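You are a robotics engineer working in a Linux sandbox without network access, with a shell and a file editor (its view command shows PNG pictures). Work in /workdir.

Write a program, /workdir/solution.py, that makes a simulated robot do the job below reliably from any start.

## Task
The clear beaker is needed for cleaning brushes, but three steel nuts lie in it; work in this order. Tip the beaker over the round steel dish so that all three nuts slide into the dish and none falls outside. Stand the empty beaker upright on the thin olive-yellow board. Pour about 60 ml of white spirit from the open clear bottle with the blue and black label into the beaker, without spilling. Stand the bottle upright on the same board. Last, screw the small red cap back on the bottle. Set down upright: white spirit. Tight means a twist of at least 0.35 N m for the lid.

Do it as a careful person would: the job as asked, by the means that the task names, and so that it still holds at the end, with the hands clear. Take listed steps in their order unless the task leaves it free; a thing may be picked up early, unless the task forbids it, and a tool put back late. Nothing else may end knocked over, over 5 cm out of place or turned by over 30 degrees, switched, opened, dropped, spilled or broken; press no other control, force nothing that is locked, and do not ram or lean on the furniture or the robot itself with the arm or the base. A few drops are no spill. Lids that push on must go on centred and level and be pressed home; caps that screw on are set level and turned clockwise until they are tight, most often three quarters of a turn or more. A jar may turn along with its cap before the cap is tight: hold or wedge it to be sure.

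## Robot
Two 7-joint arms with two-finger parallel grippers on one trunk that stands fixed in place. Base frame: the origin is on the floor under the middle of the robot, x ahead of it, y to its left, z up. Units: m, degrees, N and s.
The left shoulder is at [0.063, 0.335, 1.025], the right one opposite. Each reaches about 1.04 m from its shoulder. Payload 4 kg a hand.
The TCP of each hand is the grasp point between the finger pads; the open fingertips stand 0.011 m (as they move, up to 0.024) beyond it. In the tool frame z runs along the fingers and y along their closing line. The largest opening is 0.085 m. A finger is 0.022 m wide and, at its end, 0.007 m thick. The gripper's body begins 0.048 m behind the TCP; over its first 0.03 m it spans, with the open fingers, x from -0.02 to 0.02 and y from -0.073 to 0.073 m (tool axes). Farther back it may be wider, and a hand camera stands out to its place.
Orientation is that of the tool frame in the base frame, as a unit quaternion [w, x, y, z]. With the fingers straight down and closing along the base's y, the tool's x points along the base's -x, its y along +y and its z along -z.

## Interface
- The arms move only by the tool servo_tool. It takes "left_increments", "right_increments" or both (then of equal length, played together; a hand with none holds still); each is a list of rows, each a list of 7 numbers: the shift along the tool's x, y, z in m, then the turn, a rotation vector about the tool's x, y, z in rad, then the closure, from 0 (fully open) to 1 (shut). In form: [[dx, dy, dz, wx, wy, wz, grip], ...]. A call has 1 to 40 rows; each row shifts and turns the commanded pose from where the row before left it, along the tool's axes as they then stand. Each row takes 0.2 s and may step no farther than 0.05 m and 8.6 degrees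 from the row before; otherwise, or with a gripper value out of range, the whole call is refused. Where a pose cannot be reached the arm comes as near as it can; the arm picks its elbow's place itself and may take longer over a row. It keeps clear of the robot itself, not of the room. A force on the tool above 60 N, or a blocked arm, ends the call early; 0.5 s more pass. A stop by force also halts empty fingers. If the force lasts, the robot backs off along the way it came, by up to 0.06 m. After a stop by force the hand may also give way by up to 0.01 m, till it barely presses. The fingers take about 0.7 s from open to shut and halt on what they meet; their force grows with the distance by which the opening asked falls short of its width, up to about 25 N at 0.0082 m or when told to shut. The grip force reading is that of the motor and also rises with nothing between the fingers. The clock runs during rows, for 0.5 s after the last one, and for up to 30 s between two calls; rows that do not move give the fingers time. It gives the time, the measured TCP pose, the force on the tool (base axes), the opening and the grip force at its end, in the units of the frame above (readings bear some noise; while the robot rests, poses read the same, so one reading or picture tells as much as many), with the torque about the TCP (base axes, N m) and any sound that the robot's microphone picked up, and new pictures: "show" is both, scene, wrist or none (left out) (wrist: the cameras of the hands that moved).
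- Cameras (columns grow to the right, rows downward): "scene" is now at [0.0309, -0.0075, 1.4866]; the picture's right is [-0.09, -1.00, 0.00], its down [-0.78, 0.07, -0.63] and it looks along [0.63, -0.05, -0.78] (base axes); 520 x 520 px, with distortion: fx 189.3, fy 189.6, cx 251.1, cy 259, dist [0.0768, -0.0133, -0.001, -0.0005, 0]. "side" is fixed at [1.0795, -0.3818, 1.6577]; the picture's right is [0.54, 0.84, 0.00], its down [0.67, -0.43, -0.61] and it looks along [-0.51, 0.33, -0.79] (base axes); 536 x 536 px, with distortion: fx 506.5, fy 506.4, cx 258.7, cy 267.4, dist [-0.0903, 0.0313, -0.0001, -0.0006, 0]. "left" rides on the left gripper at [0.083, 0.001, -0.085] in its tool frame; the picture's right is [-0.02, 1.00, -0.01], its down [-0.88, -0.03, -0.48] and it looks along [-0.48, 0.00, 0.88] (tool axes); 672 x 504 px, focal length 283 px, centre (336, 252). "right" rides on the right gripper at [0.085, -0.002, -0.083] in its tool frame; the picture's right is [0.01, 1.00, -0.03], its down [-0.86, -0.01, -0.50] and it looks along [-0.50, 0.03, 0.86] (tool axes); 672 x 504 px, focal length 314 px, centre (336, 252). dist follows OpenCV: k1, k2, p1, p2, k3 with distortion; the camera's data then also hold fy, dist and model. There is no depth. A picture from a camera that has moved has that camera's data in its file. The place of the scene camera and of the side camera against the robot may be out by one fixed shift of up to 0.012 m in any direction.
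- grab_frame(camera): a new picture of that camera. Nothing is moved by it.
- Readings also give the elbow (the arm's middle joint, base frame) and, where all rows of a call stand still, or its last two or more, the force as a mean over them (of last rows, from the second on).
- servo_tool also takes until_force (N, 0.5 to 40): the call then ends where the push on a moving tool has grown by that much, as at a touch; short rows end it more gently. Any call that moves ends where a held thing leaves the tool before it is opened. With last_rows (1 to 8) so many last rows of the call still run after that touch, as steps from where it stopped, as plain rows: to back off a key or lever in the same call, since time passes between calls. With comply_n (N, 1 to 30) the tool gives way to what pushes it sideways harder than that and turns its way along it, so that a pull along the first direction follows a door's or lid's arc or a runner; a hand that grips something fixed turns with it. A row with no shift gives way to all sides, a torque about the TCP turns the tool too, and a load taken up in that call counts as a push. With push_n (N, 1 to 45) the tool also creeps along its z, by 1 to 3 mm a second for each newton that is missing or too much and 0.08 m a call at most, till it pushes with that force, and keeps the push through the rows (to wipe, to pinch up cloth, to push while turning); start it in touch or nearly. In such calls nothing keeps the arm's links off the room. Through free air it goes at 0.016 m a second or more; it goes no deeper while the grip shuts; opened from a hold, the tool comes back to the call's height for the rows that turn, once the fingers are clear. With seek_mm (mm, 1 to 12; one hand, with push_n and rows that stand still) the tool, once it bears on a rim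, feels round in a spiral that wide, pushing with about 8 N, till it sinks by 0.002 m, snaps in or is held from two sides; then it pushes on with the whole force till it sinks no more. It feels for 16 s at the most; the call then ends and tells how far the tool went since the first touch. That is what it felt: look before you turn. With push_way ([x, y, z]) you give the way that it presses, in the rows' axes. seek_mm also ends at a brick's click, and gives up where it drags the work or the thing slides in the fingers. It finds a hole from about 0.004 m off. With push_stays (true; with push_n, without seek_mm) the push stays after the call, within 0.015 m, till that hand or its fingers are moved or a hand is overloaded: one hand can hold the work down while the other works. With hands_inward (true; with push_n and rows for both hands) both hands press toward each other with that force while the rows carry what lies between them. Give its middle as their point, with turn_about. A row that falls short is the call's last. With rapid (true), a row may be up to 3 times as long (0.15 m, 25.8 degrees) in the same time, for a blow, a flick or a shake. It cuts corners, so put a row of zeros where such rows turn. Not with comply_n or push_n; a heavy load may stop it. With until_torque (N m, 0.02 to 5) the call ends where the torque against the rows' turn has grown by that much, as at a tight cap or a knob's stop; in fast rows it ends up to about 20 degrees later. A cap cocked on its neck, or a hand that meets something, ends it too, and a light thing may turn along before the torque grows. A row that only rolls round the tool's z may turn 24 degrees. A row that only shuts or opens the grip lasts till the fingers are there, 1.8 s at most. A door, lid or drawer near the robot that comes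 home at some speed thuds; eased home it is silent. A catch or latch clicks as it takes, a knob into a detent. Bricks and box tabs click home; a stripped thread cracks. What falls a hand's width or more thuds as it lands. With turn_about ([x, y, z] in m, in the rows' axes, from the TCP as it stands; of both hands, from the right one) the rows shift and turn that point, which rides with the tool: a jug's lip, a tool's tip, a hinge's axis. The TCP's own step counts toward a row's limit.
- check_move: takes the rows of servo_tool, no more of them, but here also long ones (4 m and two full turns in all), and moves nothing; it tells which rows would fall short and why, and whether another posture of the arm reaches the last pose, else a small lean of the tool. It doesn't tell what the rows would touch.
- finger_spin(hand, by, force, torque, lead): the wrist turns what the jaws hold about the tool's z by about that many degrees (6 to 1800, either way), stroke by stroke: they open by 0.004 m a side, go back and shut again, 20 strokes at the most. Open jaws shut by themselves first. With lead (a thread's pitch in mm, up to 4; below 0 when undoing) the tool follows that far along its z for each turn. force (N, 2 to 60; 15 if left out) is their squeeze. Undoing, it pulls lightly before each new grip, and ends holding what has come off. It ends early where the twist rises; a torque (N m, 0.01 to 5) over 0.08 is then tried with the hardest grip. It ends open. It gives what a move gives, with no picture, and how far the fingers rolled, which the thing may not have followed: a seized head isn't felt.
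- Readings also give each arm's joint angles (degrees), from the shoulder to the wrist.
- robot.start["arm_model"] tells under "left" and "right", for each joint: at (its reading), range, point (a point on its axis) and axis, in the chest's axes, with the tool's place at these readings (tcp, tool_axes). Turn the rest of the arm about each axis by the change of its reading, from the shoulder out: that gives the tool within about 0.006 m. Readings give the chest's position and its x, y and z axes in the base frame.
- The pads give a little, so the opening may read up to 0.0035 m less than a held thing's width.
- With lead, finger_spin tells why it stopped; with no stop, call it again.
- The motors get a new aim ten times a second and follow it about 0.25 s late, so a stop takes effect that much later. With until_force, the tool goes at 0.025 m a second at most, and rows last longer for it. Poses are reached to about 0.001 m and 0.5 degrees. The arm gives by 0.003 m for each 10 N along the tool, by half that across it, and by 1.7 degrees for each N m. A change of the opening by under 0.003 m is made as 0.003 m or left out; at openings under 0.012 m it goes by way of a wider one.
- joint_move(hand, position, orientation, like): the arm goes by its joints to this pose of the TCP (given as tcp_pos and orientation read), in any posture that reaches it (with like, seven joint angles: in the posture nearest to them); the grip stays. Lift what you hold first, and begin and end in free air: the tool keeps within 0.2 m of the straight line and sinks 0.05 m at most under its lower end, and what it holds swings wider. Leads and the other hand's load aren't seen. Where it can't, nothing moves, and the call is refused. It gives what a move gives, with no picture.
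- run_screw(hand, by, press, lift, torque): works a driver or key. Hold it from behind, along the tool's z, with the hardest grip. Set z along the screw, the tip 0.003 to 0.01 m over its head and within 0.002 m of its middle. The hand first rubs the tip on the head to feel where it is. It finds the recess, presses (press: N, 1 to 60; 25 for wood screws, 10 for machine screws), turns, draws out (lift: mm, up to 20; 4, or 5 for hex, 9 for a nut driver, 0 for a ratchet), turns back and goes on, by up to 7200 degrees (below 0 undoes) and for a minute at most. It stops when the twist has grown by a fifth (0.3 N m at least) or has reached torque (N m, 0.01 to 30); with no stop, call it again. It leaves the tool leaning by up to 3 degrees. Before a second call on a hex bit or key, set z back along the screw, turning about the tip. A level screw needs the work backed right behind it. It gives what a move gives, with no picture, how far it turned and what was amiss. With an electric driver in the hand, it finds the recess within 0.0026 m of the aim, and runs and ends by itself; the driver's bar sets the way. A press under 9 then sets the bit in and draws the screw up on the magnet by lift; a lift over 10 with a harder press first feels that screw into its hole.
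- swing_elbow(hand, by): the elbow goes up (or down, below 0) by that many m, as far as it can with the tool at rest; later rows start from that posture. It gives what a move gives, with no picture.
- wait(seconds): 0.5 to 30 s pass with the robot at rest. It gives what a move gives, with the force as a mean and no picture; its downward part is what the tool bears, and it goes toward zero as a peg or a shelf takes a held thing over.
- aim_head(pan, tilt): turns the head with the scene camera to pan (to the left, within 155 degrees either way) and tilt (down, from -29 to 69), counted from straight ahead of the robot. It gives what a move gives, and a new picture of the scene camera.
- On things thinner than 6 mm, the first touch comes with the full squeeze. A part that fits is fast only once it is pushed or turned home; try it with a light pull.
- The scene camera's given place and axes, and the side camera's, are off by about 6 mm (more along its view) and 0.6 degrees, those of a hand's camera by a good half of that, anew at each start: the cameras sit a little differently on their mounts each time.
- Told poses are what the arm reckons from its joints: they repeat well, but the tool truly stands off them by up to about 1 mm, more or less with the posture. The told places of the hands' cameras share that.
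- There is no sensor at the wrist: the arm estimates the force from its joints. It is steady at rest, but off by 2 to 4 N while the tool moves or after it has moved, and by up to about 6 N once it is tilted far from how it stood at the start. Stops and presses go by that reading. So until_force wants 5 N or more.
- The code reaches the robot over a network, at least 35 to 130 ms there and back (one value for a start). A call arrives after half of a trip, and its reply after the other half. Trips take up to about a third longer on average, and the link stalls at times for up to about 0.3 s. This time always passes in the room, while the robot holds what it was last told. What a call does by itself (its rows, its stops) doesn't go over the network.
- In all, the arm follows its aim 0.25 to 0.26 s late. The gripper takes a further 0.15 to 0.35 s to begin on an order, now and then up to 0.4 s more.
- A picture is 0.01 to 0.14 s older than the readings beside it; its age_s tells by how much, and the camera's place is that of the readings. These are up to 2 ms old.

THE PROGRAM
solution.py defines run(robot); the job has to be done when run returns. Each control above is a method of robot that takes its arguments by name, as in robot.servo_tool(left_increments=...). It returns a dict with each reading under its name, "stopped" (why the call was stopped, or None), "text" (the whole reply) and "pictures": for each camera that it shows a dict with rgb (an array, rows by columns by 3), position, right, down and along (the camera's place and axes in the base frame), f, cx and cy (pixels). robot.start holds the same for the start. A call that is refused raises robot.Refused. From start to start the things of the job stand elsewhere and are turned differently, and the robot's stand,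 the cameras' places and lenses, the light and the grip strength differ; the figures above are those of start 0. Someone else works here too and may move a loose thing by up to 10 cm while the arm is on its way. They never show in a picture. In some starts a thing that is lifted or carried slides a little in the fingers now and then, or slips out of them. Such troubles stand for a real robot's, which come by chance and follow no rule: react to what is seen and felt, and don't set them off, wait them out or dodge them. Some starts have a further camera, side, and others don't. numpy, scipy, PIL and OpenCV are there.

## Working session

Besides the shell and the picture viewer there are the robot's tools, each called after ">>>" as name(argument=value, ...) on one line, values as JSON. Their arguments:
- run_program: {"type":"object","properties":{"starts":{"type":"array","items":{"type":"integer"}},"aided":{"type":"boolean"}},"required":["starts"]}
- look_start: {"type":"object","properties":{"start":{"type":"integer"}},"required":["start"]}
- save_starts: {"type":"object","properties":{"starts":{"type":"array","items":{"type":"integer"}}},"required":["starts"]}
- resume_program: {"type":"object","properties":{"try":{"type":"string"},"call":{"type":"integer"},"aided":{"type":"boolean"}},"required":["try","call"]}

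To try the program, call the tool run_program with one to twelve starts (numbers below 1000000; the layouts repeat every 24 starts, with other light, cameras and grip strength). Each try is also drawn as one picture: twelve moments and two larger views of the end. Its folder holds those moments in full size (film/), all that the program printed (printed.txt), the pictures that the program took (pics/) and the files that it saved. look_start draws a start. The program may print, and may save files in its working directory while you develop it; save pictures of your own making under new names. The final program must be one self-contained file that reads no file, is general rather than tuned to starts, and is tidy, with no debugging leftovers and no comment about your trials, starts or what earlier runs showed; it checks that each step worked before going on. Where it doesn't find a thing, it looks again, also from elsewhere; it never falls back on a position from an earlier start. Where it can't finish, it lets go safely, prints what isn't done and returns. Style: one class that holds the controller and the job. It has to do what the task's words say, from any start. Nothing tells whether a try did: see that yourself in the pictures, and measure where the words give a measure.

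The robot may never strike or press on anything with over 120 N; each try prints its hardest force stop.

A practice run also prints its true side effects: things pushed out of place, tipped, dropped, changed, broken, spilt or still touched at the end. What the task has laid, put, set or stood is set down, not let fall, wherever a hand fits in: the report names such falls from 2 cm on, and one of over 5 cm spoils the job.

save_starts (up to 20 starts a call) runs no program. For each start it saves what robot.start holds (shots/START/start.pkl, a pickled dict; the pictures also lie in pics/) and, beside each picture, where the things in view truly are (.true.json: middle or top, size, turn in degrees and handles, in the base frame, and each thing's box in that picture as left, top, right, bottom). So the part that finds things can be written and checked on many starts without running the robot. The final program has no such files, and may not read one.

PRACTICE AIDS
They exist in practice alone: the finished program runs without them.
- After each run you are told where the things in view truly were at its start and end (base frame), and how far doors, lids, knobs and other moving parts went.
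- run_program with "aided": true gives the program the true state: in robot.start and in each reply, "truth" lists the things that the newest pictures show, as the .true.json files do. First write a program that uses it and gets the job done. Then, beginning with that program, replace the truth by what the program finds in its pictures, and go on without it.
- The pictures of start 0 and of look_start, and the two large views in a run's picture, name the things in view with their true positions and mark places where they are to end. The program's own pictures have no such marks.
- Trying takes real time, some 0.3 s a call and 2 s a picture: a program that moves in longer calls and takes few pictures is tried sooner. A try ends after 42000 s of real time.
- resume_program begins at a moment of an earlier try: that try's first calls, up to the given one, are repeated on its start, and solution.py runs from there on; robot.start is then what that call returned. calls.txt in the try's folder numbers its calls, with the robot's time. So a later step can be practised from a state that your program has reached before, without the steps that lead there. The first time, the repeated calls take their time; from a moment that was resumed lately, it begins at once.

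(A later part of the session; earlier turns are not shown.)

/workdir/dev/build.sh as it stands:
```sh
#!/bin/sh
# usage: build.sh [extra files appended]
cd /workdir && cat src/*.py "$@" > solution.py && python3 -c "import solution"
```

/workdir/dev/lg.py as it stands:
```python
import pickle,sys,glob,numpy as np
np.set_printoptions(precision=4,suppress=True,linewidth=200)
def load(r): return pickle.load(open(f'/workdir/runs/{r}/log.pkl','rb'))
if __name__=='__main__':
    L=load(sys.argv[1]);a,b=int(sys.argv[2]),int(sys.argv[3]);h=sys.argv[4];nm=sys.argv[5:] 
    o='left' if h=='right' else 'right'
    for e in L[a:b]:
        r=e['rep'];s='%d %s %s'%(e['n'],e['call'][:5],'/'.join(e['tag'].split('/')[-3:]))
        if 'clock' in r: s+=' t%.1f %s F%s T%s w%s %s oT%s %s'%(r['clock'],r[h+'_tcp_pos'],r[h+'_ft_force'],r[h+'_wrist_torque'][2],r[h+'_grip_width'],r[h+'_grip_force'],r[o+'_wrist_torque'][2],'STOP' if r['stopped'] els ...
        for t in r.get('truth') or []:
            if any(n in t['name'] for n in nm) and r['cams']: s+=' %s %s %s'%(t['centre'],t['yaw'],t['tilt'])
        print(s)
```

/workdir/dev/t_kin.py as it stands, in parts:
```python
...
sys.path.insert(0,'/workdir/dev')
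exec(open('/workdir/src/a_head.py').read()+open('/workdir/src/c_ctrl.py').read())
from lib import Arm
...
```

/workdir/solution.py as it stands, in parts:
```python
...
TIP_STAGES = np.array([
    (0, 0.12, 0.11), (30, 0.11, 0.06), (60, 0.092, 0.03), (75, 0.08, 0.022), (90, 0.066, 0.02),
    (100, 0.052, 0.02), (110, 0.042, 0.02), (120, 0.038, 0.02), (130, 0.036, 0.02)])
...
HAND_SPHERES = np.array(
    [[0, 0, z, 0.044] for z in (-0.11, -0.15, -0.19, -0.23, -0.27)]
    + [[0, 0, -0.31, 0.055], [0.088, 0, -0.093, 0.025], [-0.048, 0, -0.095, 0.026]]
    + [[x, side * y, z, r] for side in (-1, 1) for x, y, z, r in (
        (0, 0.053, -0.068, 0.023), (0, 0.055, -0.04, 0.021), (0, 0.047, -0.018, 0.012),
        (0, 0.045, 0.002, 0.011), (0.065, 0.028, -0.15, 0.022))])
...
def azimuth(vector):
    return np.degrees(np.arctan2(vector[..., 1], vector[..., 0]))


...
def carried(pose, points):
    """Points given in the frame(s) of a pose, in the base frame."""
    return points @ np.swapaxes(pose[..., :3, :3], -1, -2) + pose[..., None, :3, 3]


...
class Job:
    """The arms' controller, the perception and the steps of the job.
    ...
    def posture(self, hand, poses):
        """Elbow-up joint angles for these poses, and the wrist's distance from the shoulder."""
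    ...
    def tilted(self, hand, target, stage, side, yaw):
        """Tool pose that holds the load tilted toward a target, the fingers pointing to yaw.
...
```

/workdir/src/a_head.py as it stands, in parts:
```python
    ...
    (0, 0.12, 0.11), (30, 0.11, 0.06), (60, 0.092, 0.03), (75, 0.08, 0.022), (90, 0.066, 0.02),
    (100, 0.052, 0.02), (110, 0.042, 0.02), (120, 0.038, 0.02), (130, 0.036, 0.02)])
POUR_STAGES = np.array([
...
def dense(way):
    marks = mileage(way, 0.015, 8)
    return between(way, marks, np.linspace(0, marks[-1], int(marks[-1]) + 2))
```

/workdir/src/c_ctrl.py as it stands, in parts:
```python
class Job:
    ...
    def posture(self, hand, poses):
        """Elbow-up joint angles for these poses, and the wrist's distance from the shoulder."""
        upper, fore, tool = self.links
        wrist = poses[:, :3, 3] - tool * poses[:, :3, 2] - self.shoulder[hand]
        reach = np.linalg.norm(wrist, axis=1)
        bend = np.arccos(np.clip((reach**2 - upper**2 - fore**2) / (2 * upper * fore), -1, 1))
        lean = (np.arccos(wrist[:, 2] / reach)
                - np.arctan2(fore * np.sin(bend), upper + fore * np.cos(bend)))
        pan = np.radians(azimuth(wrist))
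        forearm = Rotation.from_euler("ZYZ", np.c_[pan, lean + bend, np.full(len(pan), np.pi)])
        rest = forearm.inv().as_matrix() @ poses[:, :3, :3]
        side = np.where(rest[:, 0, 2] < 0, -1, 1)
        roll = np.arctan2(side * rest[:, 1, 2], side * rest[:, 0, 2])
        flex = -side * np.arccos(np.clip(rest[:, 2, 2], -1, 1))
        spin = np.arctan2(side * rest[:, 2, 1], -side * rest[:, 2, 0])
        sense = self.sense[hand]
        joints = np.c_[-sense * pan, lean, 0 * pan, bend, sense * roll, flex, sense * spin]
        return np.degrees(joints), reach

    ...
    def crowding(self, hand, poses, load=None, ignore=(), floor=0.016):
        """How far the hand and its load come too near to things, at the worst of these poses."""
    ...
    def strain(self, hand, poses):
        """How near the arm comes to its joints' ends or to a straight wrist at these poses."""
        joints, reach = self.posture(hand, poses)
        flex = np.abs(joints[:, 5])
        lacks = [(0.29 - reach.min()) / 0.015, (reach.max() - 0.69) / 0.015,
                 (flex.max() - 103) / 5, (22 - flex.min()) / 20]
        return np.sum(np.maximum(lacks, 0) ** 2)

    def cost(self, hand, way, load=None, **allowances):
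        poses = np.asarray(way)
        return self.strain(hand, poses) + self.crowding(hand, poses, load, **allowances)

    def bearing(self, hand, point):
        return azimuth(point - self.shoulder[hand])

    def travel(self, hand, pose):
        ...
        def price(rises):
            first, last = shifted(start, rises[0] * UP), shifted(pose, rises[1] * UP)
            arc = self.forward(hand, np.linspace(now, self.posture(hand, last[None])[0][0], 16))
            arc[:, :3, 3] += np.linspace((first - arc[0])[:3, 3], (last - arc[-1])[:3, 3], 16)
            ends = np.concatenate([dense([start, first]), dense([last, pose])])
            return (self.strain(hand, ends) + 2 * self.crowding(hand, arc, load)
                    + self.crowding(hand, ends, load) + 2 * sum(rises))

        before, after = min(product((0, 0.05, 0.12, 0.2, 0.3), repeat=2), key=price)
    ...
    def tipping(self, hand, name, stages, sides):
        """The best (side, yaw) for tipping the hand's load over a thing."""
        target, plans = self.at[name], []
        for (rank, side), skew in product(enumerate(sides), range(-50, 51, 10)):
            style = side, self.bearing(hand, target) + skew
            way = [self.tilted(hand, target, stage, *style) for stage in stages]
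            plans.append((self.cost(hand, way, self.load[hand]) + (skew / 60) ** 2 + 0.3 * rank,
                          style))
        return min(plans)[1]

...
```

>>> run_program(starts=[1,2,3,4,5,6,7,8,10,11,12,13], aided=true)

```text
start 1: the program ran to its end; ended at 229 s after 143 calls; force stops 0; side effects: none; picture: runs/015_start1/film.png
truly, at the start (base frame, m): lab beaker middle [0.733, -0.012, 0.814], turned 149.0 degrees; steel parts dish middle [0.603, 0.489, 0.788], turned 120.0 degrees; steel nut middle [0.724, 0.003, 0.774], turned 149.0 degrees; painted hardboard offcut middle [0.621, -0.056, 0.769], turned 0.0 degrees; white spirit bottle middle [0.841, -0.162, 0.888], turned -161.0 degrees
truly, at the end (base frame, m): lab beaker middle [0.621, 0.006, 0.818], turned 142.0 degrees; steel parts dish middle [0.603, 0.489, 0.788], turned 120.0 degrees; steel nut middle [0.567, 0.469, 0.784], turned -45.0 degrees; painted hardboard offcut middle [0.621, -0.056, 0.769], turned 0.0 degrees; white spirit bottle middle [0.623, -0.119, 0.892], turned -165.0 degrees; lid middle [0.623, -0.119, 1.006], turned -48.0 degrees; extractor switch middle [0.867, 0.258, 1.056], turned to -0.0 degrees (shut 0.0, open 50.0)
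truly, parts that move: extractor switch turns from 0 (shut) to 50 (open) degrees: -0 at the start, -0 to -0 on the way, -0 at the end; filter door turns from 0 (shut) to 110 (open) degrees: 0 at the start, 0 to 0 on the way, 0 at the end; extractor fan turns from 0 (shut) to 360 (open) degrees: 0 at the start, 0 to 0 on the way, 0 at the end; dust drawer slides from 0 (shut) to 90 (open) mm: 0 at the start, 0 to 0 on the way, 0 at the end; table crank turns from 0 (shut) to 8000 (open) degrees: -0 at the start, -0 to -0 on the way, -0 at the end
back 4.0 0.861
nuts [[-0.049, 0.005, 0.017], [-0.028, 0.011, 0.017], [-0.036, -0.02, 0.017]]
  STOP 60 ur/take/lift/close_on/squeeze/jaws/servo 108.3 row 3 (right hand): the held thing left the tool; the commanded pose is now the measured 
  route cost 6.1 64
pour reachable True grip 0.0657 12.1
 cap plan pitch 60 yaw 86 [ 66. -24.]
seated [0.    0.    0.238] -141.0 0 bottle -164.0 0 0.0657 11.4
screwed 270.0 [-0.001  0.     0.235] -50.0 0 bottle -166.0 0 0.0657 11.6
The job is done.
{'beaker': np.True_, 'bottle': np.True_}
calls 143 clock 228.7 real 380

start 2: the program ran to its end; ended at 237 s after 146 calls; force stops 0; side effects: none; picture: runs/015_start2/film.png
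truly, at the start (base frame, m): lab beaker middle [0.665, 0.081, 0.8], turned 76.0 degrees; steel parts dish middle [0.633, 0.302, 0.774], turned 74.0 degrees; painted hardboard offcut middle [0.611, -0.109, 0.755], turned -67.0 degrees; white spirit bottle middle [0.731, -0.397, 0.874], turned 146.0 degrees
truly, at the end (base frame, m): lab beaker middle [0.674, -0.088, 0.804], turned 70.0 degrees; steel parts dish middle [0.633, 0.302, 0.774], turned 74.0 degrees; painted hardboard offcut middle [0.612, -0.109, 0.755], turned -67.0 degrees; white spirit bottle middle [0.552, -0.133, 0.878], turned 59.0 degrees; lid middle [0.552, -0.133, 0.992], turned -45.0 degrees; extractor switch middle [0.84, 0.1, 1.042], turned to -0.0 degrees (shut 0.0, open 50.0); filter door middle [0.858, 0.218, 0.954], turned to 0.0 degrees (shut 0.0, open 110.0); filter cartridge middle [0.917, 0.209, 0.935], turned -91.0 degrees
truly, parts that move: filter door turns from 0 (shut) to 110 (open) degrees: 0 at the start, 0 to 0 on the way, 0 at the end; extractor switch turns from 0 (shut) to 50 (open) degrees: -0 at the start, -0 to -0 on the way, -0 at the end; extractor fan turns from 0 (shut) to 360 (open) degrees: 0 at the start, 0 to 0 on the way, 0 at the end; dust drawer slides from 0 (shut) to 90 (open) mm: 0 at the start, 0 to 0 on the way, 0 at the end; table crank turns from 0 (shut) to 8000 (open) degrees: -0 at the start, -0 to -0 on the way, -0 at the end
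back -2.0 0.814
nuts [[-0.045, 0.017, 0.018], [-0.03, 0.037, 0.022], [-0.025, 0.025, 0.018]]
  INHAND beaker 42 stand_beaker/put_on_board/carry/check_load/look [ 0.002 -0.002 -0.001] 3 0.0697 35.4
  MOVED beaker 49 stand_beaker/put_on_board/track/look [ 0.0036 -0.0036 -0.0017] 0
pour reachable True grip 0.0675 13.9
 cap plan pitch 90 yaw 0 [102. -58.]
seated [0.    0.    0.238] -51.0 0 bottle 144.0 0 0.0672 13.3
screwed 360.0 [ 0.001 -0.001  0.236] -47.0 0 bottle 58.0 0 0.0664 11.0
The job is done.
{'beaker': np.True_, 'bottle': np.True_}
calls 146 clock 236.4 real 387

start 3: the program ran to its end; ended at 243 s after 146 calls; force stops 0; side effects: none; picture: runs/015_start3/film.png
truly, at the start (base frame, m): lab beaker middle [0.703, 0.078, 0.806], turned 112.0 degrees; steel parts dish middle [0.707, 0.486, 0.779], turned -45.0 degrees; painted hardboard offcut middle [0.768, -0.144, 0.76], turned 164.0 degrees; white spirit bottle middle [0.764, -0.357, 0.88], turned -130.0 degrees; lid middle [0.623, -0.322, 0.769], turned -123.0 degrees
truly, at the end (base frame, m): lab beaker middle [0.787, -0.081, 0.81], turned 104.0 degrees; steel parts dish middle [0.706, 0.486, 0.779], turned -45.0 degrees; painted hardboard offcut middle [0.768, -0.145, 0.76], turned 164.0 degrees; white spirit bottle middle [0.751, -0.206, 0.884], turned -139.0 degrees; lid middle [0.751, -0.206, 0.998], turned -28.0 degrees; extractor switch middle [0.867, 0.156, 1.047], turned to -0.0 degrees (shut 0.0, open 50.0); filter door middle [0.876, 0.275, 0.96], turned to 0.0 degrees (shut 0.0, open 110.0); extractor fan middle [0.954, 0.099, 0.958], turned to 0.0 degrees (shut 0.0, open 360.0)
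truly, parts that move: filter door turns from 0 (shut) to 110 (open) degrees: 0 at the start, 0 to 0 on the way, 0 at the end; extractor switch turns from 0 (shut) to 50 (open) degrees: -0 at the start, -0 to -0 on the way, -0 at the end; extractor fan turns from 0 (shut) to 360 (open) degrees: 0 at the start, 0 to 0 on the way, 0 at the end; dust drawer slides from 0 (shut) to 90 (open) mm: 0 at the start, 0 to 0 on the way, 0 at the end; table crank turns from 0 (shut) to 8000 (open) degrees: -0 at the start, -0 to -0 on the way, -0 at the end; table vice screw turns from -634 (shut) to 2336 (open) degrees: 0 at the start, 0 to 0 on the way, 0 at the end
back 3.0 0.851
nuts [[0.008, 0.005, 0.018], [0.003, 0.046, 0.018], [-0.031, 0.041, 0.018]]
pour reachable True grip 0.0675 12.7
 cap plan pitch 60 yaw 31 [ 55. -35.]
seated [0.    0.    0.239] -99.0 0 bottle -119.0 0 0.0683 12.9
screwed 315.0 [-0.001  0.     0.236] -30.0 0 bottle -140.0 0 0.0675 10.2
The job is done.
{'beaker': np.True_, 'bottle': np.True_}
calls 146 clock 242.9 real 406

start 4: the program ran to its end; ended at 84 s after 50 calls; force stops 0; side effects: beaker tipped; beaker is still touched; picture: runs/015_start4/film.png
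truly, at the start (base frame, m): lab beaker middle [0.658, 0.092, 0.804], turned -172.0 degrees; steel parts dish middle [0.817, 0.53, 0.777], turned 116.0 degrees; painted hardboard offcut middle [0.693, -0.092, 0.758], turned -14.0 degrees; white spirit bottle middle [0.816, -0.323, 0.878], turned 4.0 degrees
truly, at the end (base frame, m): lab beaker middle [0.81, 0.458, 0.864], turned -131.0 degrees; steel parts dish middle [0.817, 0.53, 0.777], turned 116.0 degrees; steel nut middle [0.817, 0.42, 0.843], turned -167.0 degrees; steel nut middle [0.801, 0.422, 0.839], turned -167.0 degrees; steel nut middle [0.787, 0.422, 0.849], turned -167.0 degrees; painted hardboard offcut middle [0.693, -0.092, 0.758], turned -14.0 degrees; white spirit bottle middle [0.816, -0.323, 0.878], turned 4.0 degrees; filter door middle [0.937, 0.277, 0.958], turned to 0.0 degrees (shut 0.0, open 110.0); dust drawer middle [0.976, 0.268, 0.828], slid to 0.0 (shut 0.0, open 0.09); table crank middle [1.109, 0.5, 0.811], turned to -0.0 degrees (shut 0.0, open 8000.0); lid middle [0.646, -0.284, 0.767], turned -110.0 degrees; extractor switch middle [0.918, 0.159, 1.045], turned to -0.0 degrees (shut 0.0, open 50.0); extractor fan middle [1.0, 0.096, 0.956], turned to 0.0 degrees (shut 0.0, open 360.0); table vice screw middle [1.17, 0.695, 0.948], turned to 0.0 degrees (shut -634.0, open 2336.0)
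truly, parts that move: extractor switch turns from 0 (shut) to 50 (open) degrees: -0 at the start, -0 to -0 on the way, -0 at the end; filter door turns from 0 (shut) to 110 (open) degrees: 0 at the start, 0 to 0 on the way, 0 at the end; dust drawer slides from 0 (shut) to 90 (open) mm: 0 at the start, 0 to 0 on the way, 0 at the end; extractor fan turns from 0 (shut) to 360 (open) degrees: 0 at the start, 0 to 0 on the way, 0 at the end; table crank turns from 0 (shut) to 8000 (open) degrees: -0 at the start, -0 to -0 on the way, -0 at the end; table vice screw turns from -634 (shut) to 2336 (open) degrees: 0 at the start, 0 to 0 on the way, 0 at the end
back 0.0 0.9
  REACH 35 empty_beaker/move/servo left hand out of reach, approached as far as the arm can row 9 (row 9: joint 7 at its end (1 is at the shoulder); sho
Could not tip the nuts into the dish: the left arm cannot reach far enough
  REACH 47 empty_beaker/move/servo left hand out of reach, approached as far as the arm can row 9 (row 9: joint 7 at its end (1 is at the shoulder); sho
Could not tip the nuts into the dish: the left arm cannot reach far enough
  REACH 49 empty_beaker/bring_over/carry/move/servo left hand out of reach, approached as far as the arm can row 2 (row 2: joint 7 at its end (1 is at the shoulder); sho
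Could not tip the nuts into the dish: the left arm cannot reach far enough
Not done: tip the nuts into the dish; stand the beaker on the board; pour 60 ml of white spirit; stand the bottle on the board; screw the cap on
{'bottle': np.False_}
calls 50 clock 84.1 real 120

start 5: the program ran to its end; ended at 85 s after 50 calls; force stops 0; side effects: beaker tipped; beaker is still touched; picture: runs/015_start5/film.png
truly, at the start (base frame, m): lab beaker middle [0.82, 0.118, 0.799], turned 94.0 degrees; steel parts dish middle [0.84, 0.434, 0.772], turned -129.0 degrees; painted hardboard offcut middle [0.659, -0.123, 0.753], turned 145.0 degrees; white spirit bottle middle [0.799, -0.333, 0.873], turned 50.0 degrees
truly, at the end (base frame, m): lab beaker middle [0.824, 0.364, 0.854], turned 162.0 degrees; steel parts dish middle [0.84, 0.434, 0.772], turned -129.0 degrees; steel nut middle [0.795, 0.332, 0.839], turned 160.0 degrees; steel nut middle [0.826, 0.326, 0.83], turned 159.0 degrees; steel nut middle [0.809, 0.331, 0.827], turned 160.0 degrees; painted hardboard offcut middle [0.659, -0.123, 0.753], turned 145.0 degrees; white spirit bottle middle [0.799, -0.333, 0.873], turned 50.0 degrees; filter door middle [0.941, 0.225, 0.953], turned to 0.0 degrees (shut 0.0, open 110.0); dust drawer middle [0.98, 0.215, 0.823], slid to 0.0 (shut 0.0, open 0.09); table crank middle [1.116, 0.445, 0.806], turned to -0.0 degrees (shut 0.0, open 8000.0); extractor switch middle [0.92, 0.107, 1.04], turned to -0.0 degrees (shut 0.0, open 50.0); lid middle [0.645, -0.326, 0.762], turned -108.0 degrees
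truly, parts that move: extractor switch turns from 0 (shut) to 50 (open) degrees: -0 at the start, -0 to -0 on the way, -0 at the end; filter door turns from 0 (shut) to 110 (open) degrees: 0 at the start, 0 to 0 on the way, 0 at the end; dust drawer slides from 0 (shut) to 90 (open) mm: 0 at the start, 0 to 0 on the way, 0 at the end; table crank turns from 0 (shut) to 8000 (open) degrees: -0 at the start, -0 to -0 on the way, -0 at the end
back -2.0 0.901
  REACH 35 empty_beaker/move/servo left hand out of reach, approached as far as the arm can row 8 (row 8: joint 7 at its end (1 is at the shoulder); sho
Could not tip the nuts into the dish: the left arm cannot reach far enough
  REACH 37 empty_beaker/bring_over/carry/move/servo left hand out of reach, approached as far as the arm can row 2 (row 2: joint 7 at its end (1 is at the shoulder); sho
Could not tip the nuts into the dish: the left arm cannot reach far enough
  REACH 49 empty_beaker/move/servo left hand out of reach, approached as far as the arm can row 9 (row 9: joint 7 at its end (1 is at the shoulder); sho
Could not tip the nuts into the dish: the left arm cannot reach far enough
Not done: tip the nuts into the dish; stand the beaker on the board; pour 60 ml of white spirit; stand the bottle on the board; screw the cap on
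{'bottle': np.False_}
calls 50 clock 85.2 real 124

start 6: the program ran to its end; ended at 241 s after 148 calls; force stops 0; side effects: none; picture: runs/015_start6/film.png
truly, at the start (base frame, m): lab beaker middle [0.552, -0.029, 0.802], turned -3.0 degrees; steel parts dish middle [0.704, 0.332, 0.775], turned 143.0 degrees; steel nut middle [0.566, -0.037, 0.763], turned -3.0 degrees; painted hardboard offcut middle [0.658, -0.256, 0.756], turned 115.0 degrees; white spirit bottle middle [0.641, -0.438, 0.876], turned 143.0 degrees; extractor switch middle [0.84, 0.052, 1.044], turned to -0.0 degrees (shut 0.0, open 50.0)
truly, at the end (base frame, m): lab beaker middle [0.718, -0.23, 0.806], turned 12.0 degrees; steel parts dish middle [0.704, 0.332, 0.775], turned 143.0 degrees; steel nut middle [0.687, 0.378, 0.773], turned 118.0 degrees; steel nut middle [0.662, 0.342, 0.773], turned -75.0 degrees; steel nut middle [0.687, 0.357, 0.773], turned -38.0 degrees; painted hardboard offcut middle [0.658, -0.256, 0.756], turned 115.0 degrees; white spirit bottle middle [0.597, -0.282, 0.88], turned 122.0 degrees; lid middle [0.597, -0.282, 0.994], turned 8.0 degrees; extractor switch middle [0.84, 0.052, 1.044], turned to -0.0 degrees (shut 0.0, open 50.0); filter door middle [0.863, 0.169, 0.956], turned to 0.0 degrees (shut 0.0, open 110.0); extractor fan middle [0.92, -0.014, 0.954], turned to 0.0 degrees (shut 0.0, open 360.0); extractor plug middle [0.887, -0.362, 0.869], turned -94.0 degrees; dust drawer middle [0.902, 0.159, 0.826], slid to 0.0 (shut 0.0, open 0.09)
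truly, parts that move: extractor switch turns from 0 (shut) to 50 (open) degrees: -0 at the start, -0 to -0 on the way, -0 at the end; filter door turns from 0 (shut) to 110 (open) degrees: 0 at the start, 0 to 0 on the way, 0 at the end; extractor fan turns from 0 (shut) to 360 (open) degrees: 0 at the start, 0 to 0 on the way, 0 at the end; dust drawer slides from 0 (shut) to 90 (open) mm: 0 at the start, 0 to 0 on the way, 0 at the end; table crank turns from 0 (shut) to 8000 (open) degrees: -0 at the start, -0 to -0 on the way, -0 at the end
back -4.0 0.807
nuts [[-0.017, 0.046, 0.019], [-0.042, 0.01, 0.019], [-0.017, 0.025, 0.019]]
pour reachable True grip 0.0688 14.7
 cap plan pitch 60 yaw 23 [ 50. -40.]
seated [0.    0.    0.239] -45.0 0 bottle 159.0 0 0.0684 14.5
screwed 315.0 [ 0.002 -0.002  0.236] 8.0 1 bottle 122.0 1 0.0681 13.3
  MOVED bottle 146 cap_bottle/track/look [-0.002  0.003  0.   ] 0
The job is done.
{'beaker': np.True_, 'bottle': np.True_}
calls 148 clock 240.8 real 393

start 7: the program ran to its end; ended at 225 s after 142 calls; force stops 0; side effects: none; picture: runs/015_start7/film.png
truly, at the start (base frame, m): lab beaker middle [0.798, 0.102, 0.8], turned 162.0 degrees; steel parts dish middle [0.668, 0.279, 0.773], turned -178.0 degrees; painted hardboard offcut middle [0.718, -0.181, 0.754], turned 78.0 degrees; white spirit bottle middle [0.743, -0.347, 0.874], turned -53.0 degrees
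truly, at the end (base frame, m): lab beaker middle [0.788, -0.197, 0.804], turned 133.0 degrees; steel parts dish middle [0.668, 0.279, 0.773], turned -178.0 degrees; steel nut middle [0.651, 0.305, 0.771], turned 48.0 degrees; painted hardboard offcut middle [0.718, -0.181, 0.754], turned 78.0 degrees; white spirit bottle middle [0.65, -0.166, 0.878], turned -57.0 degrees; lid middle [0.65, -0.166, 0.992], turned 24.0 degrees; extractor switch middle [0.895, 0.136, 1.042], turned to -0.0 degrees (shut 0.0, open 50.0); filter door middle [0.918, 0.253, 0.954], turned to 0.0 degrees (shut 0.0, open 110.0)
truly, parts that move: filter door turns from 0 (shut) to 110 (open) degrees: 0 at the start, 0 to 0 on the way, 0 at the end; extractor switch turns from 0 (shut) to 50 (open) degrees: -0 at the start, -0 to -0 on the way, -0 at the end; dust drawer slides from 0 (shut) to 90 (open) mm: 0 at the start, 0 to 0 on the way, 0 at the end; extractor fan turns from 0 (shut) to 360 (open) degrees: 0 at the start, 0 to 0 on the way, 0 at the end
back -3.0 0.869
nuts [[-0.017, 0.026, 0.019], [-0.019, 0.048, 0.019], [-0.039, 0.027, 0.023]]
pour reachable True grip 0.068 13.5
 cap plan pitch 90 yaw 18 [ 96. -64.]
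seated [0.    0.    0.239] -66.0 0 bottle -56.0 0 0.0652 18.4
screwed 280.0 [0.    0.001 0.236] 22.0 0 bottle -58.0 0 0.0652 18.3
The job is done.
{'beaker': np.True_, 'bottle': np.True_}
calls 142 clock 224.5 real 356

start 8: the program ran to its end; ended at 233 s after 142 calls; force stops 0; side effects: none; picture: runs/015_start8/film.png
truly, at the start (base frame, m): lab beaker middle [0.775, 0.147, 0.8], turned 175.0 degrees; steel parts dish middle [0.697, 0.49, 0.773], turned 154.0 degrees; painted hardboard offcut middle [0.65, -0.096, 0.754], turned 111.0 degrees; white spirit bottle middle [0.747, -0.312, 0.874], turned 23.0 degrees
truly, at the end (base frame, m): lab beaker middle [0.714, -0.073, 0.804], turned 159.0 degrees; steel parts dish middle [0.697, 0.49, 0.773], turned 154.0 degrees; painted hardboard offcut middle [0.651, -0.096, 0.754], turned 111.0 degrees; white spirit bottle middle [0.589, -0.12, 0.878], turned 0.0 degrees; lid middle [0.589, -0.12, 0.992], turned 116.0 degrees; extractor switch middle [0.872, 0.164, 1.041], turned to -0.0 degrees (shut 0.0, open 50.0); filter door middle [0.888, 0.282, 0.954], turned to 0.0 degrees (shut 0.0, open 110.0); extractor fan middle [0.956, 0.103, 0.952], turned to 0.0 degrees (shut 0.0, open 360.0)
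truly, parts that move: filter door turns from 0 (shut) to 110 (open) degrees: 0 at the start, 0 to 0 on the way, 0 at the end; extractor switch turns from 0 (shut) to 50 (open) degrees: -0 at the start, -0 to -0 on the way, -0 at the end; extractor fan turns from 0 (shut) to 360 (open) degrees: 0 at the start, 0 to 0 on the way, 0 at the end; dust drawer slides from 0 (shut) to 90 (open) mm: 0 at the start, 0 to 0 on the way, 0 at the end; table crank turns from 0 (shut) to 8000 (open) degrees: -0 at the start, -0 to -0 on the way, -0 at the end; table vice screw turns from -634 (shut) to 2336 (open) degrees: 0 at the start, 0 to 0 on the way, 0 at the end
back 0.0 0.85
nuts [[-0.048, 0.024, 0.023], [-0.051, -0.001, 0.019]]
pour reachable True grip 0.0675 13.5
  INHAND bottle 81 stand_bottle/put_on_board/carry/check_load/look [-0.001 -0.    -0.003] 1 0.0669 10.9
 cap plan pitch 90 yaw 5 [102. -58.]
  STOP 118 cap_bottle/seat_cap/servo 191.5 row 2 (right hand): it sank and bears again, or is held from two sides; the commanded pos
seated [0.001 0.    0.239] 32.0 0 bottle 6.0 0 0.0671 10.3
screwed 280.0 [ 0.002 -0.001  0.236] 114.0 1 bottle -2.0 1 0.0675 12.3
The job is done.
{'beaker': np.True_, 'bottle': np.True_}
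calls 142 clock 232.8 real 385

start 10: the program ran to its end; ended at 243 s after 146 calls; force stops 0; side effects: none; picture: runs/015_start10/film.png
truly, at the start (base frame, m): lab beaker middle [0.819, 0.121, 0.816], turned 86.0 degrees; steel parts dish middle [0.677, 0.452, 0.79], turned -148.0 degrees; painted hardboard offcut middle [0.67, 0.111, 0.771], turned 14.0 degrees; white spirit bottle middle [0.847, -0.236, 0.89], turned -165.0 degrees; lid middle [0.666, -0.259, 0.78], turned -118.0 degrees
truly, at the end (base frame, m): lab beaker middle [0.662, 0.166, 0.82], turned 65.0 degrees; steel parts dish middle [0.676, 0.452, 0.79], turned -148.0 degrees; painted hardboard offcut middle [0.67, 0.111, 0.771], turned 14.0 degrees; white spirit bottle middle [0.684, 0.05, 0.894], turned -178.0 degrees; lid middle [0.684, 0.05, 1.008], turned 32.0 degrees; extractor switch middle [0.905, 0.214, 1.058], turned to -0.0 degrees (shut 0.0, open 50.0)
truly, parts that move: filter door turns from 0 (shut) to 110 (open) degrees: 0 at the start, 0 to 0 on the way, 0 at the end; extractor switch turns from 0 (shut) to 50 (open) degrees: -0 at the start, -0 to -0 on the way, -0 at the end; dust drawer slides from 0 (shut) to 90 (open) mm: 0 at the start, 0 to 0 on the way, 0 at the end; table crank turns from 0 (shut) to 8000 (open) degrees: -0 at the start, -0 to -0 on the way, -0 at the end; extractor fan turns from 0 (shut) to 360 (open) degrees: 0 at the start, 0 to 0 on the way, 0 at the end
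back 2.0 0.888
nuts [[-0.033, -0.008, 0.023], [-0.044, 0.025, 0.018], [-0.02, 0.021, 0.018]]
  INHAND beaker 42 stand_beaker/put_on_board/carry/check_load/look [ 0.003 -0.002 -0.001] 6 0.0696 32.1
  MOVED beaker 49 stand_beaker/put_on_board/track/look [ 0.0061 -0.0061 -0.003 ] 0
pour reachable True grip 0.068 12.7
 cap plan pitch 60 yaw -23 [ 77. -13.]
seated [0.    0.    0.238] -18.0 0 bottle -139.0 0 0.068 13.8
screwed 315.0 [0.001 0.    0.235] 31.0 0 bottle -179.0 0 0.0668 11.2
  MOVED bottle 144 cap_bottle/track/look [-0.003 -0.001  0.   ] 0
The job is done.
{'beaker': np.True_, 'bottle': np.True_}
calls 146 clock 242.9 real 415

start 11: the program ran to its end; ended at 243 s after 145 calls; force stops 0; side effects: none; picture: runs/015_start11/film.png
truly, at the start (base frame, m): lab beaker middle [0.714, 0.087, 0.81], turned 21.0 degrees; steel parts dish middle [0.772, 0.34, 0.784], turned -151.0 degrees; painted hardboard offcut middle [0.726, -0.127, 0.764], turned 64.0 degrees; white spirit bottle middle [0.785, -0.368, 0.884], turned -21.0 degrees
truly, at the end (base frame, m): lab beaker middle [0.792, -0.16, 0.814], turned 10.0 degrees; steel parts dish middle [0.772, 0.34, 0.784], turned -151.0 degrees; steel nut middle [0.725, 0.344, 0.784], turned -16.0 degrees; steel nut middle [0.763, 0.385, 0.785], turned 128.0 degrees; steel nut middle [0.73, 0.361, 0.78], turned -58.0 degrees; painted hardboard offcut middle [0.726, -0.127, 0.764], turned 65.0 degrees; white spirit bottle middle [0.666, -0.096, 0.888], turned -36.0 degrees; lid middle [0.666, -0.096, 1.002], turned 31.0 degrees; extractor switch middle [0.916, 0.058, 1.052], turned to -0.0 degrees (shut 0.0, open 50.0); filter door middle [0.946, 0.173, 0.964], turned to 0.0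 degrees (shut 0.0, open 110.0)
truly, parts that move: extractor switch turns from 0 (shut) to 50 (open) degrees: -0 at the start, -0 to -0 on the way, -0 at the end; filter door turns from 0 (shut) to 110 (open) degrees: 0 at the start, 0 to 0 on the way, 0 at the end; dust drawer slides from 0 (shut) to 90 (open) mm: 0 at the start, 0 to 0 on the way, 0 at the end; extractor fan turns from 0 (shut) to 360 (open) degrees: 0 at the start, 0 to 0 on the way, 0 at the end; table crank turns from 0 (shut) to 8000 (open) degrees: -0 at the start, -0 to -0 on the way, -0 at the end
back -6.0 0.886
 tipping dish 35 20 cost 6.3
  INHAND beaker 32 empty_beaker/bring_over/check_load/look [ 0.    -0.002 -0.002] -2 0.0677 25.2
nuts [[-0.047, 0.004, 0.021], [-0.009, 0.045, 0.022], [-0.042, 0.021, 0.017]]
  INHAND beaker 42 stand_beaker/put_on_board/carry/check_load/look [-0.001 -0.001 -0.004] 4 0.0677 25.6
  INHAND bottle 64 pour/take/lift/check_load/look [-0.001 -0.001 -0.016] 3 0.0668 14.0
  INHAND bottle 67 pour/bring_over/carry/check_load/look [-0.001 -0.001 -0.017] 2 0.0668 14.0
  INHAND bottle 72 pour/bring_over/check_load/look [-0.001 -0.001 -0.016] -1 0.0668 13.8
pour reachable True grip 0.0668 13.8
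  INHAND bottle 81 stand_bottle/put_on_board/carry/check_load/look [ 0.    -0.    -0.016] 2 0.0668 14.1
 cap plan pitch 75 yaw -2 [ 81. -39.]
seated [0.    0.    0.239] -26.0 0 bottle -4.0 0 0.0689 14.3
screwed 320.0 [0.    0.    0.236] 30.0 0 bottle -37.0 0 0.0692 13.1
The job is done.
{'beaker': np.True_, 'bottle': np.True_}
calls 145 clock 242.0 real 406

start 12: the program ran to its end; ended at 242 s after 143 calls; force stops 0; side effects: none; picture: runs/015_start12/film.png
truly, at the start (base frame, m): lab beaker middle [0.737, 0.173, 0.798], turned 69.0 degrees; steel parts dish middle [0.723, 0.557, 0.772], turned 51.0 degrees; painted hardboard offcut middle [0.63, -0.061, 0.753], turned 31.0 degrees; white spirit bottle middle [0.792, -0.273, 0.872], turned -2.0 degrees
truly, at the end (base frame, m): lab beaker middle [0.665, -0.119, 0.802], turned 40.0 degrees; steel parts dish middle [0.723, 0.557, 0.772], turned 51.0 degrees; painted hardboard offcut middle [0.63, -0.061, 0.753], turned 31.0 degrees; white spirit bottle middle [0.6, -0.004, 0.876], turned 4.0 degrees; lid middle [0.6, -0.004, 0.99], turned 114.0 degrees; extractor switch middle [0.883, 0.225, 1.04], turned to -0.0 degrees (shut 0.0, open 50.0)
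truly, parts that move: extractor switch turns from 0 (shut) to 50 (open) degrees: -0 at the start, -0 to -0 on the way, -0 at the end; filter door turns from 0 (shut) to 110 (open) degrees: 0 at the start, 0 to 0 on the way, 0 at the end; extractor fan turns from 0 (shut) to 360 (open) degrees: 0 at the start, 0 to 0 on the way, 0 at the end; dust drawer slides from 0 (shut) to 90 (open) mm: 0 at the start, 0 to 0 on the way, 0 at the end; table crank turns from 0 (shut) to 8000 (open) degrees: -0 at the start, -0 to -0 on the way, -0 at the end; table vice screw turns from -634 (shut) to 2336 (open) degrees: 0 at the start, 0 to 0 on the way, 0 at the end
back 3.0 0.87
nuts [[0.002, 0.043, 0.017], [0.027, 0.045, 0.022], [-0.028, 0.042, 0.017]]
 tipping beaker 80 30 cost 1.2
  INHAND bottle 67 pour/bring_over/carry/check_load/look [ 0.002  0.002 -0.001] 0 0.068 11.9
  INHAND bottle 72 pour/bring_over/check_load/look [0.002 0.003 0.003] 0 0.0684 12.3
pour reachable True grip 0.0684 12.3
  INHAND bottle 81 stand_bottle/put_on_board/carry/check_load/look [ 0.     0.002 -0.004] 0 0.0677 9.4
 cap plan pitch 90 yaw 9 [112. -48.]
  STOP 119 cap_bottle/seat_cap/servo 199.1 row 2 (right hand): it sank and bears again, or is held from two sides; the commanded pos
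seated [-0.001  0.     0.239] 29.0 0 bottle 12.0 0 0.0677 15.0
screwed 280.0 [-0.001  0.001  0.237] 113.0 1 bottle 3.0 1 0.0677 14.6
The job is done.
{'beaker': np.True_, 'bottle': np.True_}
calls 143 clock 241.4 real 404

start 13: the program ran to its end; ended at 233 s after 144 calls; force stops 0; side effects: none; picture: runs/015_start13/film.png
truly, at the start (base frame, m): lab beaker middle [0.608, 0.073, 0.809], turned 47.0 degrees; steel parts dish middle [0.749, 0.279, 0.783], turned 113.0 degrees; steel nut middle [0.624, 0.079, 0.77], turned 47.0 degrees; painted hardboard offcut middle [0.626, -0.202, 0.764], turned -77.0 degrees; white spirit bottle middle [0.694, -0.373, 0.883], turned 73.0 degrees; lid middle [0.578, -0.354, 0.773], turned -135.0 degrees; extractor switch middle [0.881, 0.077, 1.051], turned to -0.0 degrees (shut 0.0, open 50.0)
truly, at the end (base frame, m): lab beaker middle [0.687, -0.188, 0.813], turned 53.0 degrees; steel parts dish middle [0.749, 0.279, 0.783], turned 113.0 degrees; steel nut middle [0.716, 0.317, 0.78], turned 167.0 degrees; steel nut middle [0.731, 0.333, 0.785], turned 54.0 degrees; steel nut middle [0.729, 0.306, 0.78], turned -54.0 degrees; painted hardboard offcut middle [0.626, -0.202, 0.764], turned -77.0 degrees; white spirit bottle middle [0.561, -0.209, 0.887], turned 52.0 degrees; lid middle [0.561, -0.209, 1.001], turned 29.0 degrees; extractor switch middle [0.881, 0.077, 1.051], turned to -0.0 degrees (shut 0.0, open 50.0); filter door middle [0.904, 0.194, 0.964], turned to 0.0 degrees (shut 0.0, open 110.0)
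truly, parts that move: extractor switch turns from 0 (shut) to 50 (open) degrees: -0 at the start, -0 to -0 on the way, -0 at the end; filter door turns from 0 (shut) to 110 (open) degrees: 0 at the start, 0 to 0 on the way, 0 at the end; dust drawer slides from 0 (shut) to 90 (open) mm: 0 at the start, 0 to 0 on the way, 0 at the end; extractor fan turns from 0 (shut) to 360 (open) degrees: 0 at the start, 0 to 0 on the way, 0 at the end
back -6.0 0.84
nuts [[-0.033, 0.038, 0.018], [-0.018, 0.054, 0.023], [-0.02, 0.027, 0.018]]
pour reachable True grip 0.068 12.4
 cap plan pitch 90 yaw -3 [ 93. -67.]
seated [0.    0.    0.239] -39.0 0 bottle 73.0 0 0.068 14.5
screwed 320.0 [0.    0.001 0.236] 28.0 1 bottle 51.0 1 0.0689 14.4
  MOVED bottle 142 cap_bottle/track/look [-0.006  0.006  0.   ] 0
The job is done.
{'beaker': np.True_, 'bottle': np.True_}
calls 144 clock 232.7 real 378
```

```bash
cd /workdir/dev && cat > t_q.py <<'E'
from lg import *
import sys
for r in sys.argv[4:]:
    print(r)
    for e in load(r)[int(sys.argv[2]):int(sys.argv[3])]:
        h=sys.argv[1];p=e['rep']
        if 'clock' in p and (e['kw'].get('hand')==h or h+'_increments' in e['kw']): print(e['n'],'/'.join(e['tag'].split('/')[-3:-1]),np.round(p[h+'_joint angles']).astype(int),p[h+'_ft_force'],p[h+'_grip_width'],p[h+'_grip_force'])
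E
python3 t_q.py left 19 38 015_start4 015_start10 015_start11; python3 t_q.py right 58 66 015_start1 015_start11; cat > t_tip.py <<'E'
import sys;sys.path.insert(0,'..')
from solution import *
from lg import load
for r in ('015_start10','015_start2','015_start7','015_start11'):
    L=load(r);j=Job.__new__(Job);vars(j).update(pickle.loads(L[35]['state']))
    yaw=azimuth(j.goal['left'][:3,2])
    for side in (45,35,20,0):
      out=[]
      for st in TIP_STAGES[2:]:
        P=j.tilted('left',j.at['dish'],st,side,yaw);p=carried(P,HAND_SPHERES[:,:3])-j.at['dish']
        o=np.hypot(p[:,0],p[:,1])-.075;v=p[:,2]-.042
        d=np.hypot(np.maximum(o,0),np.maximum(v,0))+np.minimum(np.maximum(o,v),0)-HAND_SPHERES[:,3]
        out.append('%d:%d'%(d.min()*1e3,d.argmin()))
      print(r,side,out,j.posture('left',P[None])[0].round())
    break
E
python3 t_tip.py
```

```text
015_start4
19 approach/move [ 11  61  -2 120  19 -71   2] [0.6, 2.3, -0.1] 0.0853 0.1
21 pinch/jaws [ 11  61  -2 120  19 -71   3] [0.3, 2.2, 0.6] 0.0683 37.2
22 lift/move [ 11  58  -2 121  19 -69   2] [-0.2, 1.2, -3.0] 0.0683 37.0
25 carry/move [-28  60  14 104  66 -74 -22] [1.0, -0.1, -1.2] 0.0683 37.2
30 bring_over/move [ -10   53   23   78  103  -47 -146] [-0.3, 0.4, -2.1] 0.0683 36.9
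35 empty_beaker/move [  -6   58   34   73   92  -55 -176] [-1.2, 0.2, -3.1] 0.0683 37.6
36 holds/jaws [  -6   58   34   73   92  -55 -176] [-1.2, 0.2, -3.0] 0.0683 36.8
37 carry/move [-12  67  40 105  56 -93 -32] [-1.2, 0.6, -0.8] 0.0683 37.6
015_start10
19 approach/move [ 14  63  -1  94   1 -47   0] [2.3, -2.6, -3.8] 0.0853 0.0
21 pinch/jaws [ 14  63  -1  94   1 -47   0] [1.7, -2.6, -3.9] 0.0708 34.6
22 lift/move [ 14  60  -1  95   1 -45   0] [3.5, -4.3, -4.8] 0.0708 34.4
25 carry/move [ 30  55   4 120 -59 -64   2] [1.8, -4.8, -4.8] 0.0696 31.7
30 bring_over/move [   4   42   -4   98 -100  -27    6] [3.6, -3.7, -4.7] 0.0696 31.9
35 empty_beaker/move [  4  43   1 101 -74 -26 -61] [3.2, -4.5, -2.6] 0.0696 31.9
36 empty_beaker/move [  -4   57  -12  116  -37  -73 -132] [2.9, -2.6, -3.6] 0.0696 32.3
015_start11
19 approach/move [ 20  60   0 112   1 -62   0] [-0.3, 2.1, 0.3] 0.0852 0.1
21 pinch/jaws [ 20  60   0 112   1 -62   0] [0.0, 2.1, 0.3] 0.0683 26.8
22 lift/move [ 20  58  -1 113   1 -60   0] [-0.4, 1.6, -3.5] 0.0683 27.1
25 carry/move [ 32  57   2 112 -55 -62   9] [-2.1, 1.2, -1.1] 0.0683 26.9
30 bring_over/move [   4   52  -18   73 -126  -40   44] [-0.9, -0.2, -0.7] 0.0677 25.2
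35 empty_beaker/move [   8   52   -2   74 -129  -27   -7] [-0.8, -0.2, 0.1] 0.0677 24.8
36 empty_beaker/move [  51   83   73  100 -163   26  -66] [0.5, 1.6, 0.5] 0.0677 25.1
015_start1
58 approach/move [ 18  63   1  93 -18 -55   7] [-1.2, -4.3, -2.1] 0.0851 0.2
60 squeeze/jaws [ 18  63   1  93 -18 -55   7] [-0.9, -4.0, -2.7] 0.0696 1.0
61 squeeze/jaws [ 18  63   1  93 -18 -55   7] [-1.0, -4.2, -1.7] 0.0653 12.4
62 lift/move [ 18  61   1  94 -19 -53   8] [-1.7, -4.8, -6.3] 0.0653 11.6
65 carry/move [  9  54  -1 128  21 -80   2] [-1.9, -3.6, -7.8] 0.0653 12.0
015_start11
58 approach/move [ -2  60   1 109   0 -67  -1] [4.4, -1.0, -2.2] 0.0852 0.1
60 squeeze/jaws [ -2  60   1 109   0 -67  -1] [5.2, -0.7, -2.1] 0.068 0.0
61 squeeze/jaws [ -2  60   1 109   0 -67  -1] [4.4, -1.2, -3.3] 0.0672 13.3
62 lift/move [ -2  57   1 110   0 -65  -1] [4.4, -0.1, -6.0] 0.0668 14.0
65 carry/move [ 19  56  -6 114 -42 -74  10] [3.8, -0.3, -3.7] 0.0668 14.0
015_start10 45 ['19:11', '17:11', '15:11', '8:11', '5:11', '4:6', '-5:6'] [[   6.   56.   -0.  116.  -39.  -67. -141.]]
015_start10 35 ['24:11', '23:11', '20:11', '14:11', '11:11', '9:6', '-3:6'] [[   5.   53.   -0.  116.  -39.  -59. -144.]]
015_start10 20 ['34:11', '33:11', '31:11', '24:11', '20:11', '14:6', '0:6'] [[   3.   49.   -0.  115.  -40.  -50. -151.]]
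015_start10 0 ['49:11', '48:11', '46:16', '39:16', '34:16', '17:6', '1:6'] [[   1.   47.   -0.  114.  -40.  -45. -166.]]
```

```bash
cd /workdir && python3 - <<'E'
s=open('src/c_ctrl.py').read()
s=s.replace('''        """Elbow-up joint angles for these poses, and the wrist's distance from the shoulder."""''','''        """Elbow-up joint angles along these poses, and the wrist's distance from the shoulder."""''')
s=s.replace("side = np.where(rest[:, 0, 2] < 0, -1, 1)","side = -1 if rest[0, 0, 2] < 0 else 1")
s=s.replace('''        flex = np.abs(joints[:, 5])
        lacks = [(0.29 - reach.min()) / 0.015, (reach.max() - 0.69) / 0.015,
                 (flex.max() - 103) / 5, (22 - flex.min()) / 20]
''','''        roll, flex, spin = np.abs(np.unwrap(joints[:, 4:].T, period=360))
        lacks = [(0.29 - reach.min()) / 0.015, (reach.max() - 0.69) / 0.015,
                 (flex.max() - 103) / 5, (30 - flex.min()) / 15,
                 (roll.max() - 125) / 20, (spin.max() - 140) / 10]
''')
s=s.replace('''            ends = np.concatenate([dense([start, first]), dense([last, pose])])
            return (self.strain(hand, ends) + 2 * self.crowding(hand, arc, load)
                    + self.crowding(hand, ends, load) + 2 * sum(rises))
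''','''            return (self.cost(hand, dense([start, first]), load) + 2 * sum(rises)
                    + 2 * self.crowding(hand, arc, load) + self.cost(hand, dense([last, pose]), load))
''')
s=s.replace('''            plans.append((self.cost(hand, way, self.load[hand]) + (skew / 60) ** 2 + 0.3 * rank,
                          style))
''','''            price = self.cost(hand, way, self.load[hand], ignore=[name]) + self.crowding(hand, np.array(way))
            plans.append((price + (skew / 60) ** 2 + 0.2 * rank, style))
''')
open('src/c_ctrl.py','w').write(s)
s=open('src/a_head.py').read()
s=s.replace("(100, 0.052, 0.02), (110, 0.042, 0.02), (120, 0.038, 0.02), (130, 0.036, 0.02)])","(100, 0.054, 0.02), (110, 0.046, 0.02), (122, 0.045, 0.02)])")
open('src/a_head.py','w').write(s)
E
dev/build.sh dev/wrap.py; cd dev; cat > t_tip.py <<'E'
import sys,glob;sys.path.insert(0,'..')
from solution import *
from lg import load
for r in sorted(glob.glob('../runs/01[25]_*')):
    L=load(r[8:]);j=Job.__new__(Job);vars(j).update(pickle.loads(L[24]['state']))
    side,yaw=j.tipping('left','dish',TIP_STAGES,(45,55,35,-45,-55,-35))
    P=np.array([j.tilted('left',j.at['dish'],st,side,yaw) for st in TIP_STAGES])
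    q=j.posture('left',P)[0].round()
    T=[(e['n'],t['tilt']) for e in L[:50] for t in e['rep'].get('truth',[]) if e['rep']['cams'] and 'beaker' in t['name'] and e['n'] in(23,26,39,42)]
    print(r[8:],j.at['dish'][:2],side,round(yaw-j.bearing('left',j.at['dish'])),'%.1f %.1f'%(j.strain('left',P),j.crowding('left',P)),np.abs(q[:,4:]).max(0),np.abs(q[:,5]).min(),T)
E
python3 t_tip.py
```

```text
Traceback (most recent call last):
  File "/workdir/dev/t_tip.py", line 5, in <module>
    L=load(r[8:]);j=Job.__new__(Job);vars(j).update(pickle.loads(L[24]['state']))
                                                                 ~~~~~^^^^^^^^^
KeyError: 'state'
```

```bash
cd /workdir/dev; sed -i 's/01\[25\]_/015_/' t_tip.py; python3 t_tip.py
```

```text
015_start1 [0.603 0.489] 35 30 0.0 0.6 [128.  69. 132.] 29.0 [(23, 0), (26, 0), (39, 1), (42, 1)]
015_start10 [0.677 0.452] 35 30 0.3 0.5 [136.  66. 123.] 30.0 [(23, 0), (26, 2), (39, 6), (42, 6)]
015_start11 [0.772 0.34 ] 45 30 0.0 1.5 [126.  61. 110.] 34.0 [(23, 0), (26, 0), (39, 2), (42, 4)]
015_start12 [0.723 0.557] -45 -20 0.2 1.4 [114.  63. 123.] 24.0 [(23, 0), (26, 1), (39, 1), (42, 1)]
015_start13 [0.749 0.279] 45 20 0.2 1.4 [114.  63. 123.] 24.0 [(23, 0), (26, 0), (39, 0), (42, 0)]
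015_start2 [0.633 0.302] 35 30 0.0 0.5 [126.  69. 132.] 28.0 [(23, 0), (26, 0), (39, 3), (42, 3)]
015_start3 [0.707 0.486] -45 -20 0.2 1.5 [107.  65. 126.] 24.0 [(23, 0), (26, 0), (39, 0), (42, 0)]
015_start4 [0.817 0.53 ] 35 -50 1.1 0.5 [ 89.  68. 150.] 47.0 [(23, 0), (26, 0), (39, 0)]
015_start5 [0.84  0.434] 35 -50 0.9 0.5 [ 89.  68. 149.] 48.0 [(23, 0), (26, 0), (42, 0)]
015_start6 [0.704 0.332] 45 20 0.2 1.6 [101.  67. 129.] 23.0 [(23, 0), (26, 0), (39, 0), (42, 0)]
015_start7 [0.668 0.279] 35 30 0.1 0.5 [132.  67. 127.] 29.0 [(23, 0), (26, 0), (39, 0), (42, 0)]
015_start8 [0.697 0.49 ] 35 30 0.5 0.5 [139.  65. 120.] 30.0 [(23, 0), (26, 0), (39, 0), (42, 0)]
```

```bash
cd /workdir/dev; cat > t2.py <<'E'
import sys,glob;sys.path.insert(0,'..')
from solution import *
from lg import load
L=load('015_start4');j=Job.__new__(Job);P=[]
for n in (25,30,35):
    vars(j).update(pickle.loads(L[n]['state']));P.append(j.goal['left']);print(L[n]['rep']['left_joint angles'],azimuth(P[-1][:3,2]))
print(j.posture('left',np.array(P))[0].round())
for side,skew in ((35,-50),(45,-40),(45,-30),(55,-30),(-45,20),(-45,0),(-45,-20),(45,50),(35,50)):
    P=np.array([j.tilted('left',j.at['dish'],st,side,j.bearing('left',j.at['dish'])+skew) for st in TIP_STAGES])
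    print(side,skew,j.posture('left',P)[0][[0,2,4,7],4:].round().tolist(),round(j.crowding('left',P,j.load['left'],ignore=['dish']),1))
E
python3 t2.py
```

```text
[-28.2, 59.7, 14.5, 104.0, 66.3, -73.5, -21.8] -25.464226350442704
[-9.7, 52.7, 23.2, 78.3, 102.8, -47.0, -146.4] -25.46422635044271
[-5.9, 58.2, 34.0, 72.8, 91.8, -54.9, -175.7] -25.24219532700579
[[ -37.   59.    0.  105.   69.  -64.  -16.]
 [ -22.   51.    0.   79.  120.  -34. -153.]
 [ -22.   54.    0.   73.  117.  -36.  178.]]
35 -50 [[-89.0, 68.0, 150.0], [-39.0, 47.0, 17.0], [-46.0, 49.0, -31.0], [-80.0, 55.0, -27.0]] 0.0
45 -40 [[69.0, -64.0, -16.0], [120.0, -34.0, -153.0], [111.0, -37.0, 173.0], [78.0, -50.0, 177.0]] 0.0
45 -30 [[48.0, -64.0, -7.0], [117.0, -24.0, -160.0], [103.0, -26.0, 172.0], [61.0, -44.0, -173.0]] 0.9
55 -30 [[45.0, -64.0, -7.0], [84.0, -26.0, -126.0], [73.0, -32.0, -151.0], [54.0, -53.0, -159.0]] 0.0
-45 20 [[-27.0, -66.0, 2.0], [-121.0, -15.0, 174.0], [-94.0, -16.0, -172.0], [-40.0, -40.0, 161.0]] 0.0
-45 0 [[16.0, -62.0, -2.0], [149.0, -11.0, -77.0], [96.0, -4.0, 16.0], [4.0, -37.0, 137.0]] 1.1
-45 -20 [[58.0, -55.0, -22.0], [134.0, -31.0, -45.0], [115.0, -25.0, 14.0], [50.0, -39.0, 110.0]] 10.6
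45 50 [[75.0, 75.0, -110.0], [39.0, 79.0, -136.0], [49.0, 64.0, 169.0], [81.0, 61.0, 104.0]] 53.6
35 50 [[76.0, 74.0, -117.0], [30.0, 83.0, -130.0], [36.0, 75.0, 177.0], [74.0, 58.0, 104.0]] 46.1
```

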